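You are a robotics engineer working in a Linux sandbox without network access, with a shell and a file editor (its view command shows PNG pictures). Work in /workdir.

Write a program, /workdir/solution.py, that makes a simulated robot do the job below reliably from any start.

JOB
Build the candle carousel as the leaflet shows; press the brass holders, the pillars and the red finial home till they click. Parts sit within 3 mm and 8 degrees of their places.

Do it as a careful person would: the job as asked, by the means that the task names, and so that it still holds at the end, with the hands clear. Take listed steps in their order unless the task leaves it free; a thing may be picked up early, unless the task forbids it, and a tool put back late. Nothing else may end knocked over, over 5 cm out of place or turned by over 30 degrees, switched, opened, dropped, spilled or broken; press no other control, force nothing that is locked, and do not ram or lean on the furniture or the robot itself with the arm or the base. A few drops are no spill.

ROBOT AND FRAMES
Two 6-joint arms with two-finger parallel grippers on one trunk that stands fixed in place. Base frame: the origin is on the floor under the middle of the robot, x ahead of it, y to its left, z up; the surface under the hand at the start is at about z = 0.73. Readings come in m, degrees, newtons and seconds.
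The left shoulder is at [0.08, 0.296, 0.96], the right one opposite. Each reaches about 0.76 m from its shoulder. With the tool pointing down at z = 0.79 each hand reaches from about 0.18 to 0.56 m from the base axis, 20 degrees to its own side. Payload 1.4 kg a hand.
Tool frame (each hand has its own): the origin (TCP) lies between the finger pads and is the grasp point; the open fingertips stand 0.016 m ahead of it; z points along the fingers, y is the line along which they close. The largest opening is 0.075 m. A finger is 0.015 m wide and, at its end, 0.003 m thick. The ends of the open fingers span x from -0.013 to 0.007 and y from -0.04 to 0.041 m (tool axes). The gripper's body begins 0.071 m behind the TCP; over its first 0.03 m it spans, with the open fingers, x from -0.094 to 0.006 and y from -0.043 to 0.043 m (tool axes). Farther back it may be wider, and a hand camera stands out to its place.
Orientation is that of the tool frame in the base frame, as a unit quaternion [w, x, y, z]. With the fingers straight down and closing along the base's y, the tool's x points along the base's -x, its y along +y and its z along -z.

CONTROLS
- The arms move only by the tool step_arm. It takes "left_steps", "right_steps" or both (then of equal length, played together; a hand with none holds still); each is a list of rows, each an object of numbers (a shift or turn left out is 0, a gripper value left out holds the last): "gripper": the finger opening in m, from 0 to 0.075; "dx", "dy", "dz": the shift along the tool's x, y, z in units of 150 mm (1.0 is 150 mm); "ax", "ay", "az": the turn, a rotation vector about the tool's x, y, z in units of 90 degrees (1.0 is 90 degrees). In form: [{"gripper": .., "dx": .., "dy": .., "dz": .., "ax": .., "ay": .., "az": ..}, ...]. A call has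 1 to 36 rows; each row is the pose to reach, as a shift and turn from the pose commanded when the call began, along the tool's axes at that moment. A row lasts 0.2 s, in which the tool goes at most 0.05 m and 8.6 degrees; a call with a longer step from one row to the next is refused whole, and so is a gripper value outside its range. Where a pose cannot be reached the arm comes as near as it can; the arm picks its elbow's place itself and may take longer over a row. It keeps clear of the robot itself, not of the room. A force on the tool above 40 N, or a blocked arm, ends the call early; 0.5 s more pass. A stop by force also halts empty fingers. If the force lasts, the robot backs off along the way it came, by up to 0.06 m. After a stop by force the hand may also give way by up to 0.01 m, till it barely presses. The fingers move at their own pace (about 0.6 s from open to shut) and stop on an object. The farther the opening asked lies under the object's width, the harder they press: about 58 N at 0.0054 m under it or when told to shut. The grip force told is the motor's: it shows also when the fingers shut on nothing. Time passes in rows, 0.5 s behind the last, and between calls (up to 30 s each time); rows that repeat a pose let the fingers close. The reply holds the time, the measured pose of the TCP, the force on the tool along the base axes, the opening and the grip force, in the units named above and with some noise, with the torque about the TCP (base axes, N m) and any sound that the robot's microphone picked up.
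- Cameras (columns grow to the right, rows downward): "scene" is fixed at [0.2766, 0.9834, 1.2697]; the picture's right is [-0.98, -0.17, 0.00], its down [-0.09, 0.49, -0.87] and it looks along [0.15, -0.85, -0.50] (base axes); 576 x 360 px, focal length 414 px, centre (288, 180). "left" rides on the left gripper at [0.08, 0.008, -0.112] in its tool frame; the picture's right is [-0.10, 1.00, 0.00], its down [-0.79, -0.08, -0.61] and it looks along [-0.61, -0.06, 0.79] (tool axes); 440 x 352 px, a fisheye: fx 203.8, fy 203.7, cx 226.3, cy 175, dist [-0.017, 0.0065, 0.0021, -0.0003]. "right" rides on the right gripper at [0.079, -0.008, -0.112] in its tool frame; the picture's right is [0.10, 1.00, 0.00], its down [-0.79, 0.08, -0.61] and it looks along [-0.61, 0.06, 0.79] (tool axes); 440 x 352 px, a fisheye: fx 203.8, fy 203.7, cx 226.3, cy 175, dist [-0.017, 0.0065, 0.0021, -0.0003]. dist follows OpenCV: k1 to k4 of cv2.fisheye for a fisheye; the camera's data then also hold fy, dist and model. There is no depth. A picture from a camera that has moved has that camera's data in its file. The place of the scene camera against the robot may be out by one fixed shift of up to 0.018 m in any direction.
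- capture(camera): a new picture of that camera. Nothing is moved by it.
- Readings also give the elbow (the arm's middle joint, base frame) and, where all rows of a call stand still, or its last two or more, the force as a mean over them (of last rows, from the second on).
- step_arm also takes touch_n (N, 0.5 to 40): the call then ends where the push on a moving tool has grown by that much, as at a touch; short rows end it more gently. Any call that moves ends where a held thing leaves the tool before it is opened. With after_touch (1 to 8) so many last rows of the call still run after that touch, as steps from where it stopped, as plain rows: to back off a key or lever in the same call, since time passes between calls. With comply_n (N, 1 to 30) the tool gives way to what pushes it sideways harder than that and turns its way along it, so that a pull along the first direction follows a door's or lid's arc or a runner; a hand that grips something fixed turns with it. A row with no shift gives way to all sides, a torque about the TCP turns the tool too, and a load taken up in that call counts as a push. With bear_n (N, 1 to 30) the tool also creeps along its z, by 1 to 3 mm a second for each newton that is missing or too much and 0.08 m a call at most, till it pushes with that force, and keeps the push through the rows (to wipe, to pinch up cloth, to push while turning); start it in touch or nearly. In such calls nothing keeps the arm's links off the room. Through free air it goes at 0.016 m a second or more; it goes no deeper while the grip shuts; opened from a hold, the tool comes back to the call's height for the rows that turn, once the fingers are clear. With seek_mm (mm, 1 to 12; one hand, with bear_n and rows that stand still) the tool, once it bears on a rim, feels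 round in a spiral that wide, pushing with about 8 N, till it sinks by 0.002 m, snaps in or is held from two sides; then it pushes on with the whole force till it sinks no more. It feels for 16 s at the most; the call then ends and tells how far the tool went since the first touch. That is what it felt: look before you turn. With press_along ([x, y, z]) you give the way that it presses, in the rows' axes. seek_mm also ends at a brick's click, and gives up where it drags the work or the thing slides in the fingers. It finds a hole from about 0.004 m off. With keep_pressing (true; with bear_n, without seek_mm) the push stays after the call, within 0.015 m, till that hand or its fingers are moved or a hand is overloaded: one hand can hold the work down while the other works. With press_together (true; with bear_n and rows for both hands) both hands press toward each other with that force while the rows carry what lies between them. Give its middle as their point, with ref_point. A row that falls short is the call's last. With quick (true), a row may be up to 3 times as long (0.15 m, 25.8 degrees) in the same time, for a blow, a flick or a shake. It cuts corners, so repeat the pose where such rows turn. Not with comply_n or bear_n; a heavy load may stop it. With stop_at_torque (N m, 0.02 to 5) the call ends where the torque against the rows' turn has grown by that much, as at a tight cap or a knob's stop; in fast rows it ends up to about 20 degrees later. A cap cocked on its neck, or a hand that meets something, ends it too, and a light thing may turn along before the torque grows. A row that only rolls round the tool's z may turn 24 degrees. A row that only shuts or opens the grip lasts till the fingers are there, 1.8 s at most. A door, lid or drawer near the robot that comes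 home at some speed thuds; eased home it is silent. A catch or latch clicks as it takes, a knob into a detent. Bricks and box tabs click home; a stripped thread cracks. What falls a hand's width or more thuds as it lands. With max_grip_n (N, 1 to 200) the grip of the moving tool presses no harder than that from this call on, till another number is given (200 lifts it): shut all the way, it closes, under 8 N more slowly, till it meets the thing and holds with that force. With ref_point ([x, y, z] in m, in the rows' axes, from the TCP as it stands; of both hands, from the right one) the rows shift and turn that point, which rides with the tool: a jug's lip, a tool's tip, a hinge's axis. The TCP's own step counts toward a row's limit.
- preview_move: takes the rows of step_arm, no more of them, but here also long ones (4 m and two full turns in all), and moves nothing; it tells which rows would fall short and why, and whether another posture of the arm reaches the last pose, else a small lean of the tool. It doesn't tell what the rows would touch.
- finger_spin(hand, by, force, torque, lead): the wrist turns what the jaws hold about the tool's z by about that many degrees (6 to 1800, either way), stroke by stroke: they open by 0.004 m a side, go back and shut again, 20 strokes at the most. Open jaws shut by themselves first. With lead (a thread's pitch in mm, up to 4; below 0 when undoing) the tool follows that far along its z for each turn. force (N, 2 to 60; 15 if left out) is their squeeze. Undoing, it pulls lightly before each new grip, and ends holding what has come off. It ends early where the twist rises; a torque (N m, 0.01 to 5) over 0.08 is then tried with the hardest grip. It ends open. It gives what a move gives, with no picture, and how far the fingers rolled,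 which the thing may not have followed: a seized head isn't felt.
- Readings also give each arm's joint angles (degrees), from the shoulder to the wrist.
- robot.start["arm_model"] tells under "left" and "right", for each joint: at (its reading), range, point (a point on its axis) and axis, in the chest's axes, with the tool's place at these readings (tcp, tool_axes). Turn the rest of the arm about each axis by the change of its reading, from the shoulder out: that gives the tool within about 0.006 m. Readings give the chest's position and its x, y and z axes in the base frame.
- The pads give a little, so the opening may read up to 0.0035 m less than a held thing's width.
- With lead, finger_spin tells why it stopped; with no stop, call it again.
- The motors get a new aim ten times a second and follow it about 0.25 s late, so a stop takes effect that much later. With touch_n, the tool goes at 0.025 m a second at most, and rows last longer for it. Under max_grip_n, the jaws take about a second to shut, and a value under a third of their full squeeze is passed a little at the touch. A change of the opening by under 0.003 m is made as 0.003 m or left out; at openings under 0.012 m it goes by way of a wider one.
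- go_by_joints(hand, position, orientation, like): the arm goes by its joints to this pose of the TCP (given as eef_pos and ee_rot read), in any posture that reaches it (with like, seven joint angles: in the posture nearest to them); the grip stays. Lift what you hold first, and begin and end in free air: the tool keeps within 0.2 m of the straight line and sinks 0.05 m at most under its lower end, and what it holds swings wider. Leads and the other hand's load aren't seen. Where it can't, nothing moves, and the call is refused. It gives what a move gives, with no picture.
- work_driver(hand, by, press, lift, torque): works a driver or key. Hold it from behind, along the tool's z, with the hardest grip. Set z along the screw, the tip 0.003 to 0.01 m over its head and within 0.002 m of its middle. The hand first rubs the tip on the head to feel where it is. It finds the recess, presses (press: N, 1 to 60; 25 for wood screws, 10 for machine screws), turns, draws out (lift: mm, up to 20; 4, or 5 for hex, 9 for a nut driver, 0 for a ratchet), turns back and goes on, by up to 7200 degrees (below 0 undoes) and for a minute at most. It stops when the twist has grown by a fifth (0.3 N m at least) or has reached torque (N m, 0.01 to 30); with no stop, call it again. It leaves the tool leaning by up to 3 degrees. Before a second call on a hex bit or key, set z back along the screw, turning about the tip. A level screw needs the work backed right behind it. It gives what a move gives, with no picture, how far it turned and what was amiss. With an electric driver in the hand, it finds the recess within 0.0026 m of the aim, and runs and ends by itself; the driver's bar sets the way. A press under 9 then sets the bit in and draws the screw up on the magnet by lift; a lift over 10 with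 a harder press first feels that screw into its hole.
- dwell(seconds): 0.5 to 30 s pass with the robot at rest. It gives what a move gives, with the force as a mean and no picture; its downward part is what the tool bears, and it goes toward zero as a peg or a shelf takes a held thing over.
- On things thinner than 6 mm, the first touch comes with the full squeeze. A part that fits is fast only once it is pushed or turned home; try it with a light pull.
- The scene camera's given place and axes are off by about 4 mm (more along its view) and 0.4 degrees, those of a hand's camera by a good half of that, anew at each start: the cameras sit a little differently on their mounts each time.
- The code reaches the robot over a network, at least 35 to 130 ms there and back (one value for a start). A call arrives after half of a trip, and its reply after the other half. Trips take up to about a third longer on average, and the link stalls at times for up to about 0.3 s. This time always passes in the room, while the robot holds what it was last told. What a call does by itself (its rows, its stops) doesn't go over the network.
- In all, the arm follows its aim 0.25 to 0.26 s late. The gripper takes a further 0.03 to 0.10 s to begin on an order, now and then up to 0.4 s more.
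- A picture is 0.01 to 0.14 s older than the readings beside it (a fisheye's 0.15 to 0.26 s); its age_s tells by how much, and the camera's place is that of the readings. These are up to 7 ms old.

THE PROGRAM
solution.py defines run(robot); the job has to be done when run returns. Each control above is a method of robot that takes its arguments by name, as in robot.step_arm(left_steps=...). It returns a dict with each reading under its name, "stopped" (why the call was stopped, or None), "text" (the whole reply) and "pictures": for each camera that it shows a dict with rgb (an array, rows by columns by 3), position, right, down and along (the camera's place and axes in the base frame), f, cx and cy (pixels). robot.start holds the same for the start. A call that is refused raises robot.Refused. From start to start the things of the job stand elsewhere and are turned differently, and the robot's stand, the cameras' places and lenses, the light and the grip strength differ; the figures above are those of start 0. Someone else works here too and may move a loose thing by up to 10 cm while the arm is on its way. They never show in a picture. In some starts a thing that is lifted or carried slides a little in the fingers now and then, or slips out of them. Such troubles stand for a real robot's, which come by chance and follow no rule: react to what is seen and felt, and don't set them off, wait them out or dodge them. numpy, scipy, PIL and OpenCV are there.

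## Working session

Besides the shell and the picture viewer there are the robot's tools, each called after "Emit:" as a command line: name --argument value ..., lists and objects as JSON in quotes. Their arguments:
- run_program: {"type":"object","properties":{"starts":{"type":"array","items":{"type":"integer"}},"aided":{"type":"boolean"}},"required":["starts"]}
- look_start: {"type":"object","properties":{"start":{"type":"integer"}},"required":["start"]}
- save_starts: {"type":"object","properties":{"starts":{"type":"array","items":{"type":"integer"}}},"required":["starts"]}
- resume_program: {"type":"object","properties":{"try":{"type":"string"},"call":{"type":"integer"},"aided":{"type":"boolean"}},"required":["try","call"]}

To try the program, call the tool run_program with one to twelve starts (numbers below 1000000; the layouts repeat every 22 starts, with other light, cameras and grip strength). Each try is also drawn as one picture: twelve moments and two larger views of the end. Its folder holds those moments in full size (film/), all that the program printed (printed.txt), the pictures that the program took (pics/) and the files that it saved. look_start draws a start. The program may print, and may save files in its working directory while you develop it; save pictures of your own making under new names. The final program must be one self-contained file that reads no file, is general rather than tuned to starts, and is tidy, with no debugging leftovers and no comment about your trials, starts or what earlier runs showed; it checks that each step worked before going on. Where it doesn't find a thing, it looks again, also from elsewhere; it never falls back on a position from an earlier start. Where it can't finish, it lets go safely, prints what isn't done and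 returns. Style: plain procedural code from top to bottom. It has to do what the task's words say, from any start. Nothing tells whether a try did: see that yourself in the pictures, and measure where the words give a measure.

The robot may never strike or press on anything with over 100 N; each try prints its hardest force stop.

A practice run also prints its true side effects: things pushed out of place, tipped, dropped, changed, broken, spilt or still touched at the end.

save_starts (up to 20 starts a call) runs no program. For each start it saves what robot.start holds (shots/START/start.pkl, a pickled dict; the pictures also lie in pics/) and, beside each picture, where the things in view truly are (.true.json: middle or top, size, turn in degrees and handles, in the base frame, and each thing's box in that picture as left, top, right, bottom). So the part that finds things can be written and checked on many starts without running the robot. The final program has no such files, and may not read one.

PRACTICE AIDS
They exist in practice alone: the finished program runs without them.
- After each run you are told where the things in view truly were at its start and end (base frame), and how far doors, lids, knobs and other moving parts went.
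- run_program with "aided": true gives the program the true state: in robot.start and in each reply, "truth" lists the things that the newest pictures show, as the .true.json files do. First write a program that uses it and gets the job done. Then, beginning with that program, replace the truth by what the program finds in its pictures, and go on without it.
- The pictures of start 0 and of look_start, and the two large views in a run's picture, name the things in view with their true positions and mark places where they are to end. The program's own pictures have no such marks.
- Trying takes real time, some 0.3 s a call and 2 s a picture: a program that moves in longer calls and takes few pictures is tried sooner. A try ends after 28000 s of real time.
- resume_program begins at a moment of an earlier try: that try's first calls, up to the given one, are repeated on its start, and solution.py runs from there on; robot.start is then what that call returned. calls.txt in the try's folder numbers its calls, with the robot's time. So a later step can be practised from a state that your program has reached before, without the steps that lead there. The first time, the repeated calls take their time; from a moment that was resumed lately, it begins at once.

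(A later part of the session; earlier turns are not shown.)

View /workdir/tmp/a.png

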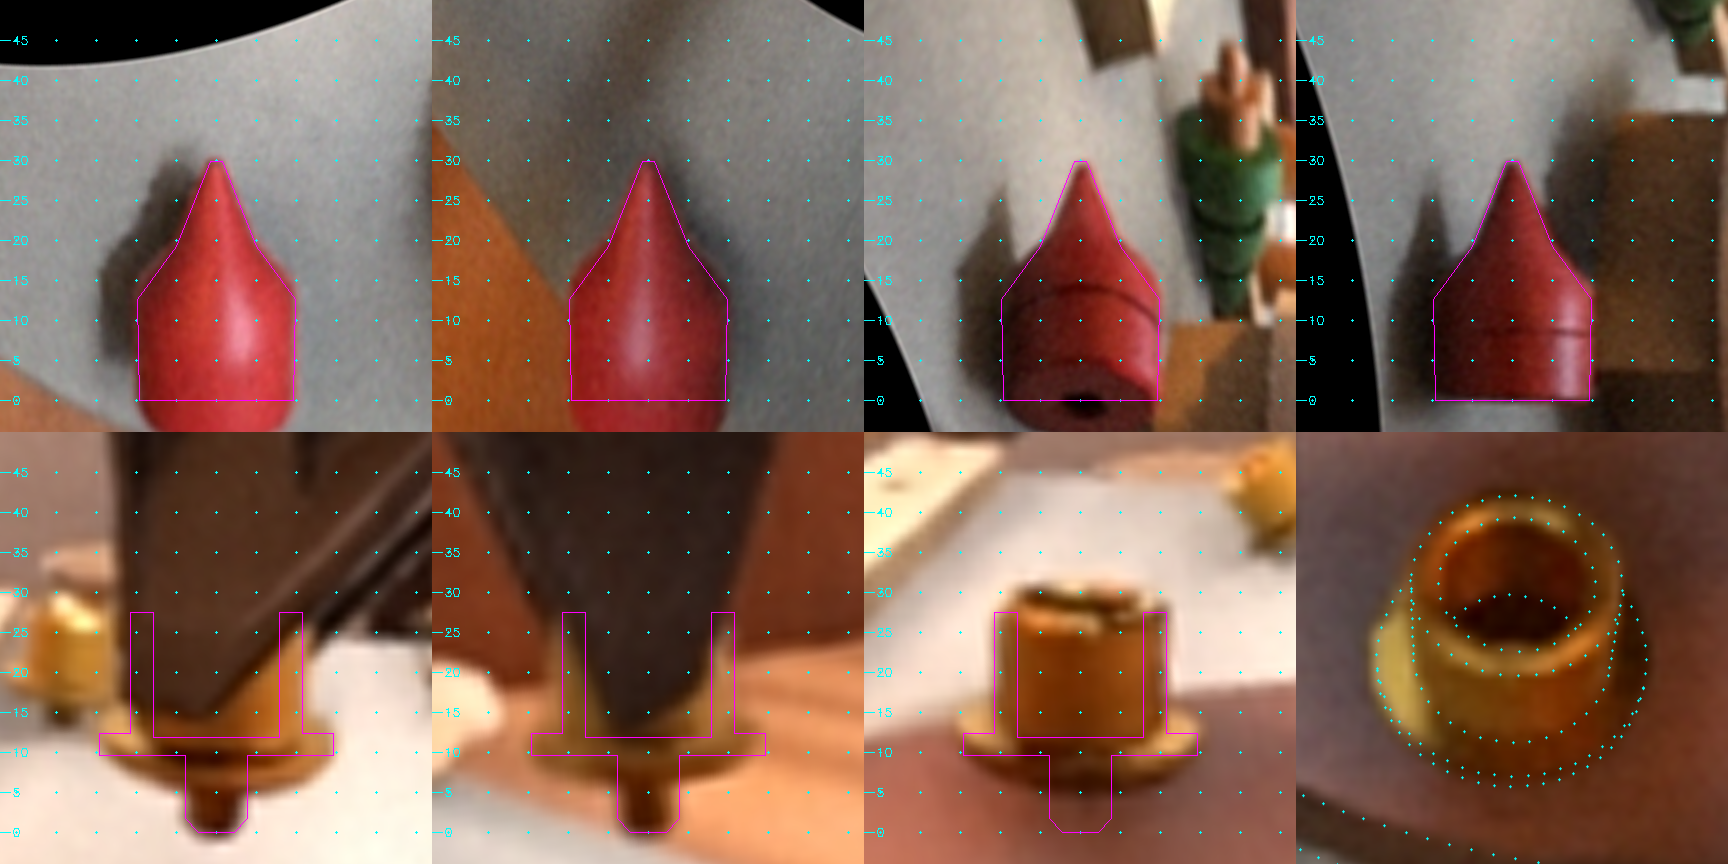

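```bash
cd /workdir && ls -la . src exp tmp | head -120
```

```text
.:
total 144
drwxr-xr-x 10 agent agent  4096 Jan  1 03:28 .
drwxr-xr-x 22 root  root   4096 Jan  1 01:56 ..
-rw-r--r--  1 agent agent   249 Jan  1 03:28 build.py
drwxr-xr-x  3 agent agent  4096 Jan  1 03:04 dev
drwxr-xr-x  2 agent agent  4096 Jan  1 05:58 exp
-rw-r--r--  1 agent agent 48214 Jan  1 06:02 lib.py
drwxr-xr-x  2 agent agent  4096 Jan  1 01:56 pics
drwxr-xr-x 28 agent agent  4096 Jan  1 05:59 runs
drwxr-xr-x 42 agent agent  4096 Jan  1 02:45 shots
-rw-r--r--  1 agent agent 48212 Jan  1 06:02 solution.py
drwxr-xr-x  2 agent agent  4096 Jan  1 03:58 src
drwxr-xr-x  3 agent agent  4096 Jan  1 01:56 start0
drwxr-xr-x  2 agent agent  4096 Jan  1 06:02 tmp

exp:
total 44
drwxr-xr-x  2 agent agent 4096 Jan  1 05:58 .
drwxr-xr-x 10 agent agent 4096 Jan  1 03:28 ..
-rw-r--r--  1 agent agent 3049 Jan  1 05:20 common.py
-rw-r--r--  1 agent agent 1799 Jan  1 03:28 e1.py
-rw-r--r--  1 agent agent 1618 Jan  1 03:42 e2.py
-rw-r--r--  1 agent agent 2415 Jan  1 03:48 e3.py
-rw-r--r--  1 agent agent  994 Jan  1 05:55 e4.py
-rw-r--r--  1 agent agent 1879 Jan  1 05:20 e5.py
-rw-r--r--  1 agent agent 1884 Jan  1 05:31 e6.py
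-rw-r--r--  1 agent agent 3236 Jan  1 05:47 e7.py
-rw-r--r--  1 agent agent 1098 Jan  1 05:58 e8.py

src:
total 68
drwxr-xr-x  2 agent agent  4096 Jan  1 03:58 .
drwxr-xr-x 10 agent agent  4096 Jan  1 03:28 ..
-rw-r--r--  1 agent agent  4805 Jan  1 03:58 10_math.py
-rw-r--r--  1 agent agent  5552 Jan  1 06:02 20_model.py
-rw-r--r--  1 agent agent 14524 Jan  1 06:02 30_vision.py
-rw-r--r--  1 agent agent  6648 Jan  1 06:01 40_space.py
-rw-r--r--  1 agent agent 11394 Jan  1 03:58 50_arm.py
-rw-r--r--  1 agent agent  2100 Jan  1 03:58 60_watch.py
-rw-r--r--  1 agent agent  3191 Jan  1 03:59 70_find.py

tmp:
total 533768
drwxr-xr-x  2 agent agent      4096 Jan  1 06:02 .
drwxr-xr-x 10 agent agent      4096 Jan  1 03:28 ..
-rw-r--r--  1 agent agent   1422919 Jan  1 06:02 a.png
-rw-r--r--  1 agent agent   2252801 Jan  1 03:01 b.png
-rw-r--r--  1 agent agent 133142495 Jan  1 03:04 ba6.pkl
-rw-r--r--  1 agent agent 133143443 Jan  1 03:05 ba6b.pkl
-rw-r--r--  1 agent agent 133904908 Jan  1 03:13 ba6c.pkl
-rw-r--r--  1 agent agent      1103 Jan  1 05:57 body.py
-rw-r--r--  1 agent agent   3717938 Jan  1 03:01 c.png
-rw-r--r--  1 agent agent       725 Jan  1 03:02 crops.py
-rw-r--r--  1 agent agent      1311 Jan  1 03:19 f1.py
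-rw-r--r--  1 agent agent      1055 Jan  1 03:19 f2.py
-rw-r--r--  1 agent agent      2738 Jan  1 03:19 f3.py
-rw-r--r--  1 agent agent      1210 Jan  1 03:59 fake.py
-rw-r--r--  1 agent agent     28816 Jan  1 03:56 fl.pkl
-rw-r--r--  1 agent agent      1260 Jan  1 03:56 fl.py
-rw-r--r--  1 agent agent      2257 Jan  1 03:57 fl2.py
-rw-r--r--  1 agent agent      1637 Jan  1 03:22 h1.py
-rw-r--r--  1 agent agent       645 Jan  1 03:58 k1.py
-rw-r--r--  1 agent agent      1099 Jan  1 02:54 kin0.py
-rw-r--r--  1 agent agent       429 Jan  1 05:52 lay.py
-rw-r--r--  1 agent agent       822 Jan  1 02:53 mont.py
-rw-r--r--  1 agent agent       783 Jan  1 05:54 plan.py
-rw-r--r--  1 agent agent       462 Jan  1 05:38 r2.py
-rw-r--r--  1 agent agent      1694 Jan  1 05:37 rect.py
-rw-r--r--  1 agent agent       337 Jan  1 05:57 s1.py
-rw-r--r--  1 agent agent      1906 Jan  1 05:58 s2.py
-rw-r--r--  1 agent agent       269 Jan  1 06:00 s3.py
-rw-r--r--  1 agent agent      2102 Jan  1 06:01 s4.py
-rw-r--r--  1 agent agent      2543 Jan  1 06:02 shape.py
-rw-r--r--  1 agent agent      2057 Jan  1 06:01 show.py
-rw-r--r--  1 agent agent       802 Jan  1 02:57 t1.py
-rw-r--r--  1 agent agent       649 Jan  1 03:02 t2.py
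-rw-r--r--  1 agent agent       976 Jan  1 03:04 t3.py
-rw-r--r--  1 agent agent       990 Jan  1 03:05 t4.py
-rw-r--r--  1 agent agent       711 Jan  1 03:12 t5.py
-rw-r--r--  1 agent agent      2813 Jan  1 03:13 t6.py
-rw-r--r--  1 agent agent       784 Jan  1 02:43 truth.py
-rw-r--r--  1 agent agent 138808815 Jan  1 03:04 views6.pkl
-rw-r--r--  1 agent agent       865 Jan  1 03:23 w1.py
```

```bash
cd /workdir && cat src/10_math.py src/20_model.py
```

```text
"""Builds the candle carousel from its kit with two soft arms and their hand cameras.

Every picture is matched against a model of the kit, which tells where the camera, and so the hand, truly is.
Parts are found by colour and measured by their edges. Lengths are in metres unless a table says mm.
"""
import cv2
import numpy as np
from scipy.spatial.transform import Rotation

# ---------------------------------------------------------------- poses

UP = np.array([0., 0., 1.])
RNG = np.random.default_rng(0)
WORLD = {}  # the things, by name
ARM = {}  # what is known of each arm


def norm(v):
    return np.linalg.norm(v, axis=-1)


def unit(v):
    return v / (norm(v)[..., None] + 1e-12)


def turn(v):
    return Rotation.from_rotvec(v).as_matrix()


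def rotvec(R):
    return Rotation.from_matrix(R).as_rotvec()


def angle(a, b):
    return np.degrees(np.arccos(np.clip(np.sum(unit(a) * unit(b), -1), -1, 1)))


def pose(o=(0, 0, 0), R=np.eye(3)):
    o, R = np.asarray(o, float), np.asarray(R, float)
    T = np.zeros(np.broadcast_shapes(o.shape[:-1], R.shape[:-2]) + (4, 4))
    T[..., :3, :3], T[..., :3, 3], T[..., 3, 3] = R, o, 1
    return T


def spin(axis, a):
    """Poses that turn by the angles a about the x, y or z axis (0, 1 or 2)."""
    a = np.asarray(a, float)
    i, j = (axis + 1) % 3, (axis + 2) % 3
    T = pose(np.zeros(a.shape + (3,)))
    T[..., i, i] = T[..., j, j] = np.cos(a)
    T[..., j, i], T[..., i, j] = np.sin(a), -np.sin(a)
    return T


def inv(T):
    R = np.swapaxes(T[..., :3, :3], -1, -2)
    return pose(-(R @ T[..., :3, 3:])[..., 0], R)


def apply(T, X):
    return np.asarray(X, float) @ np.swapaxes(T[..., :3, :3], -1, -2) + (T[..., None, :3, 3] if T.ndim > 2 else T[:3, 3])


def moved(T, x):
    """T shifted by x[:3] and turned by x[3:] about its own origin, in world axes."""
    return pose(T[:3, 3] + x[:3], turn(x[3:]) @ T[:3, :3])


def change(T0, T1):
    return np.r_[T1[:3, 3] - T0[:3, 3], rotvec(T1[:3, :3] @ T0[:3, :3].T)]


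def aligned(a, b):
    """The smallest turn that takes the direction a to b."""
    return turn(unit(np.cross(a, b) + 1e-9) * np.radians(angle(a, b)))


def spread(shift, rotation):
    """A pose covariance from standard deviations in mm and degrees."""
    return np.diag(np.r_[np.broadcast_to(shift, 3) / 1000, np.radians(np.broadcast_to(rotation, 3))] ** 2)


# ---------------------------------------------------------------- arm kinematics

SIDE = {'left': 1, 'right': -1}
OTHER = {'left': 'right', 'right': 'left'}
SHOULDER = {hand: np.array([.06, .3 * side, .96]) for hand, side in SIDE.items()}
LOW = np.radians([-120, -80, 30, -85, -84, -114])
HIGH = np.radians([120, 112, 165, 85, 84, 114])
LINKS = [(0, 0, 0), (.02, 0, 0), (0, 0, .264), (-.06, 0, .245), (0, 0, .074), (0, 0, 0)]
AXES = [2, 1, 1, 1, 0, 2]
TCP = np.array([.044, 0, .1663])


def shoulder(hand):
    return SHOULDER[hand] + ARM[hand]['error'][6:9]


def chain(hand, q):
    """The frames of the six joints and of the tool."""
    T, frames = pose(shoulder(hand)), []
    for j in range(6):
        T = T @ pose(LINKS[j]) @ spin(AXES[j], q[..., j])
        frames.append(T)
    return frames + [T @ pose(TCP)]


def forward(hand, q):
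    return chain(hand, q)[-1]


def jacobian(hand, q, point):
    frames = chain(hand, q)
    axes = np.array([T[:3, a] for T, a in zip(frames, AXES)])
    return np.vstack([np.cross(axes, point - np.array([T[:3, 3] for T in frames[:6]])).T, axes.T])


def inverse(hand, T):
    """Joint angles for tool poses; where the arm is too short, its elbow is straight and beyond the limit."""
    w = T[..., :3, 3] - T[..., :3, :3] @ TCP - shoulder(hand)
    q1 = np.arctan2(w[..., 1], w[..., 0])
    M = spin(2, -q1) @ T
    pitch = np.arctan2(-M[..., 2, 2], M[..., 0, 2]) + np.pi / 2
    x = np.hypot(w[..., 0], w[..., 1]) - .02 - .074 * np.sin(pitch)
    z = w[..., 2] - .074 * np.cos(pitch)
    upper, lower = .264, np.hypot(.06, .245)
    c = (x * x + z * z - upper ** 2 - lower ** 2) / (2 * upper * lower)
    bend = np.arccos(np.clip(c, -1, 1))
    q2 = np.arctan2(x, z) - np.arctan2(lower * np.sin(bend), upper + lower * np.cos(bend))
    q3 = bend + np.arctan2(.06, .245)
    q5 = np.arcsin(np.clip(-M[..., 1, 2], -1, 1))
    return np.stack([q1, q2, q3, pitch - q2 - q3, q5, np.arctan2(M[..., 1, 0], M[..., 1, 1])], -1)


def leeway(q):
    """Degrees to the nearest joint limit."""
    return np.degrees(np.minimum(q - LOW, HIGH - q).min(-1))


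def pointing(point, yaw, tilt):
    """The tool pose whose fingers lean `tilt` degrees from straight down toward the bearing `yaw`."""
    return pose(point) @ spin(2, np.radians(yaw)) @ spin(1, np.radians(180 - np.asarray(tilt)))


def bearing(hand, point):
    return np.degrees(np.arctan2(point[1] - shoulder(hand)[1], point[0] - shoulder(hand)[0]))


# ---------------------------------------------------------------- the kit (mm)

# log(red / green), log(green / blue) and log brightness of each material, against the mat
COLOUR = {'mat': (0, 0, 0), 'table': (.38, .3, -.3), 'base': (.33, .08, -.35), 'rack': (.18, .18, .05), 'wood': (.44, .5, -.5),
          'brass': (.32, .8, -.65), 'red': (1.2, .14, -.9), 'green': (-.4, .6, -1), 'white': (-.02, -.05, .3),
          'steel': (.17, .06, -.3), 'room': (.3, .2, -.8)}


def lathe(colour, profile, at=(0, 0, 0), holes=(), role='seen'):
    """A turned body from its (radius, height) profile; holes are (x, y, z, radius), and those at z = 0 face down."""
    P = np.array(profile, float) / 1000
    solids = [(max(a[0], b[0]), a[1], b[1]) for a, b in zip(P[:-1], P[1:]) if b[1] > a[1] + .001]
    return dict(colour=colour, profile=P, T=pose(np.array(at) / 1000), holes=np.reshape(holes, (-1, 4)) / 1000, role=role, solids=solids,
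                middle=UP * (P[:, 1].min() + P[:, 1].max()) / 2, reach=np.hypot(P[:, 0].max(), np.ptp(P[:, 1]) / 2))


def block(colour, size, at=(0, 0, 0), holes=(), role='seen'):
    """A box that stands on the point `at`."""
    size = np.array(size) / 1000
    return dict(colour=colour, size=size, T=pose(np.array(at) / 1000), holes=np.reshape(holes, (-1, 4)) / 1000, role=role,
                middle=UP * size[2] / 2, reach=norm(size) / 2)


def plate(colour, half, T):
    """A flat convex blade from the corners on its y > 0 side."""
    corners = np.array([(x, -y, 0) for x, y in half] + [(x, y, 0) for x, y in half[::-1]]) / 1000
    return dict(colour=colour, corners=corners, T=T, holes=(), role='thin', middle=corners.mean(0), reach=norm(corners - corners.mean(0)).max())


def disc(radius, low, high):
    return [(0, low), (radius, low), (radius, high), (0, high)]


MAT = .742
TABLE = .73
HOLDER_HOLES = [(61, 61), (61, -61), (-61, 61), (-61, -61)]
PILLAR_HOLES = [(0, 66), (0, -66)]
FIR_HOLES = [(31 * np.cos(a), 31 * np.sin(a)) for a in np.radians([60, 180, 300])]
SHAPES = {
    'kit': [block('mat', (340, 800, 12), (-20, 0, -12)),
            block('table', (800, 1100, 30), (165, -105, -42), role='backdrop'),
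            block('room', (400, 1100, 70), (375, -105, -12), role='solid'),
            block('room', (400, 1100, 330), (405, -105, -12), role='solid'),
            block('room', (1600, 200, 1000), (-200, -685, -100), role='solid'),
            block('rack', (30, 220, 12), (-135, 260, 0), [(0, y, 12, 4.7) for y in (-90, -30, 30, 90)]),
            block('rack', (30, 160, 12), (-70, -230, 0), [(0, y, 12, 3.25) for y in (-60, 0, 60)]),
            block('rack', (30, 220, 15), (-145, -260, 0)),
            block('rack', (30, 105, 14), (25, -197.5, 0)),
            block('rack', (60, 60, 20), (25, -330, 0), [(0, 0, 20, 4.7)]),
            block('rack', (44, 10, 12.5), (118, -195, 0)),
            block('rack', (44, 10, 12.5), (118, -285, 0))],
    'base': [lathe('base', disc(107.6, 2.6, 20), holes=[(x, y, 20, 4.2) for x, y in HOLDER_HOLES + PILLAR_HOLES]),
             lathe('brass', disc(9.8, 19, 29.7))],
    'holder': [lathe('brass', [(0, 0), (2.3, 0), (3.9, 1.7), (3.9, 9), (15, 9), (15, 12), (10.8, 12), (10.8, 29), (7.6, 29), (7.6, 14), (0, 14)])],
    'pillar': [lathe('wood', [(0, 0), (2.3, 0), (3.9, 1.7), (3.9, 11), (9, 11), (9, 25), (7.6, 29.5), (9, 34), (7.6, 39.5), (8.5, 44), (8.5, 94),
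                              (7.6, 99), (9, 104), (7.6, 109), (9, 113), (9, 126), (2.5, 126), (2.5, 136), (1, 140), (0, 140)])],
    'turntable': [lathe('white', disc(48.2, 26.6, 34), holes=[(x, y, 34, 3) for x, y in FIR_HOLES]),
                  lathe('steel', [(0, 0), (.8, 0), (3.9, 4.5), (3.9, 30), (3.5, 30), (3.5, 146), (2, 146), (2, 184.5), (1, 186), (0, 186)])],
    'fir': [lathe('green', [(0, 16), (13, 16), (13, 25), (8.3, 32), (10.5, 32), (10.5, 37), (6, 45), (7.3, 45), (7.3, 47.5), (.6, 60), (0, 60)]),
            lathe('wood', [(0, 0), (1.2, 0), (2.5, 1.5), (2.5, 7), (6.5, 7), (6.5, 16), (0, 16)])],
    'candle': [lathe('red', [(0, 0), (7, 0), (7, 57.7), (1.8, 65), (0, 65)])],
    'crossbar': [block('red', (24, 160, 10.3), holes=[(0, -66, 10.3, 3.1), (0, 0, 10.3, 4.1), (0, 66, 10.3, 3.1)])],
    'fan': [lathe('wood', disc(15, 0, 31), holes=[(0, 0, 31, 2.45), (0, 0, 0, 2.45)]), lathe('rack', disc(93, 3, 19), role='solid')]
    + [plate('rack', [(14, 4.6), (81.1, 17.1), (93, 10.2)], spin(2, a) @ pose(UP * .011) @ spin(0, .422)) for a in np.radians(range(0, 360, 36))],
    'finial': [lathe('red', [(0, 0), (10.5, 0), (10.5, 16), (5, 22), (1, 35), (0, 35)])],
}


def add(name, T, parent=None):
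    """Enters a thing, or its new pose T; it rides on its parent, which is a thing or a hand."""
    thing = WORLD.setdefault(name, dict(kind=name.split()[0]))
    thing.update(T=T if parent is None else inv(where(parent)) @ T, parent=parent)


def where(name):
    if name in SIDE:
        return ARM[name]['T']
    thing = WORLD[name]
    return thing['T'] if thing['parent'] is None else where(thing['parent']) @ thing['T']


def put(name, T):
    add(name, T, WORLD[name]['parent'])


def family(name):
    """The thing and all that it rides on."""
    return [name] + (family(WORLD[name]['parent']) if name in WORLD and WORLD[name]['parent'] else [])


def bodies(roles, without=()):
    found = []
    for name, thing in WORLD.items():
        T, names = where(name), family(name)
        if not set(names) & set(without):
            found += [dict(b, T=T @ b['T'], names=names) for b in SHAPES[thing['kind']] if b['role'] in roles]
    return found
```

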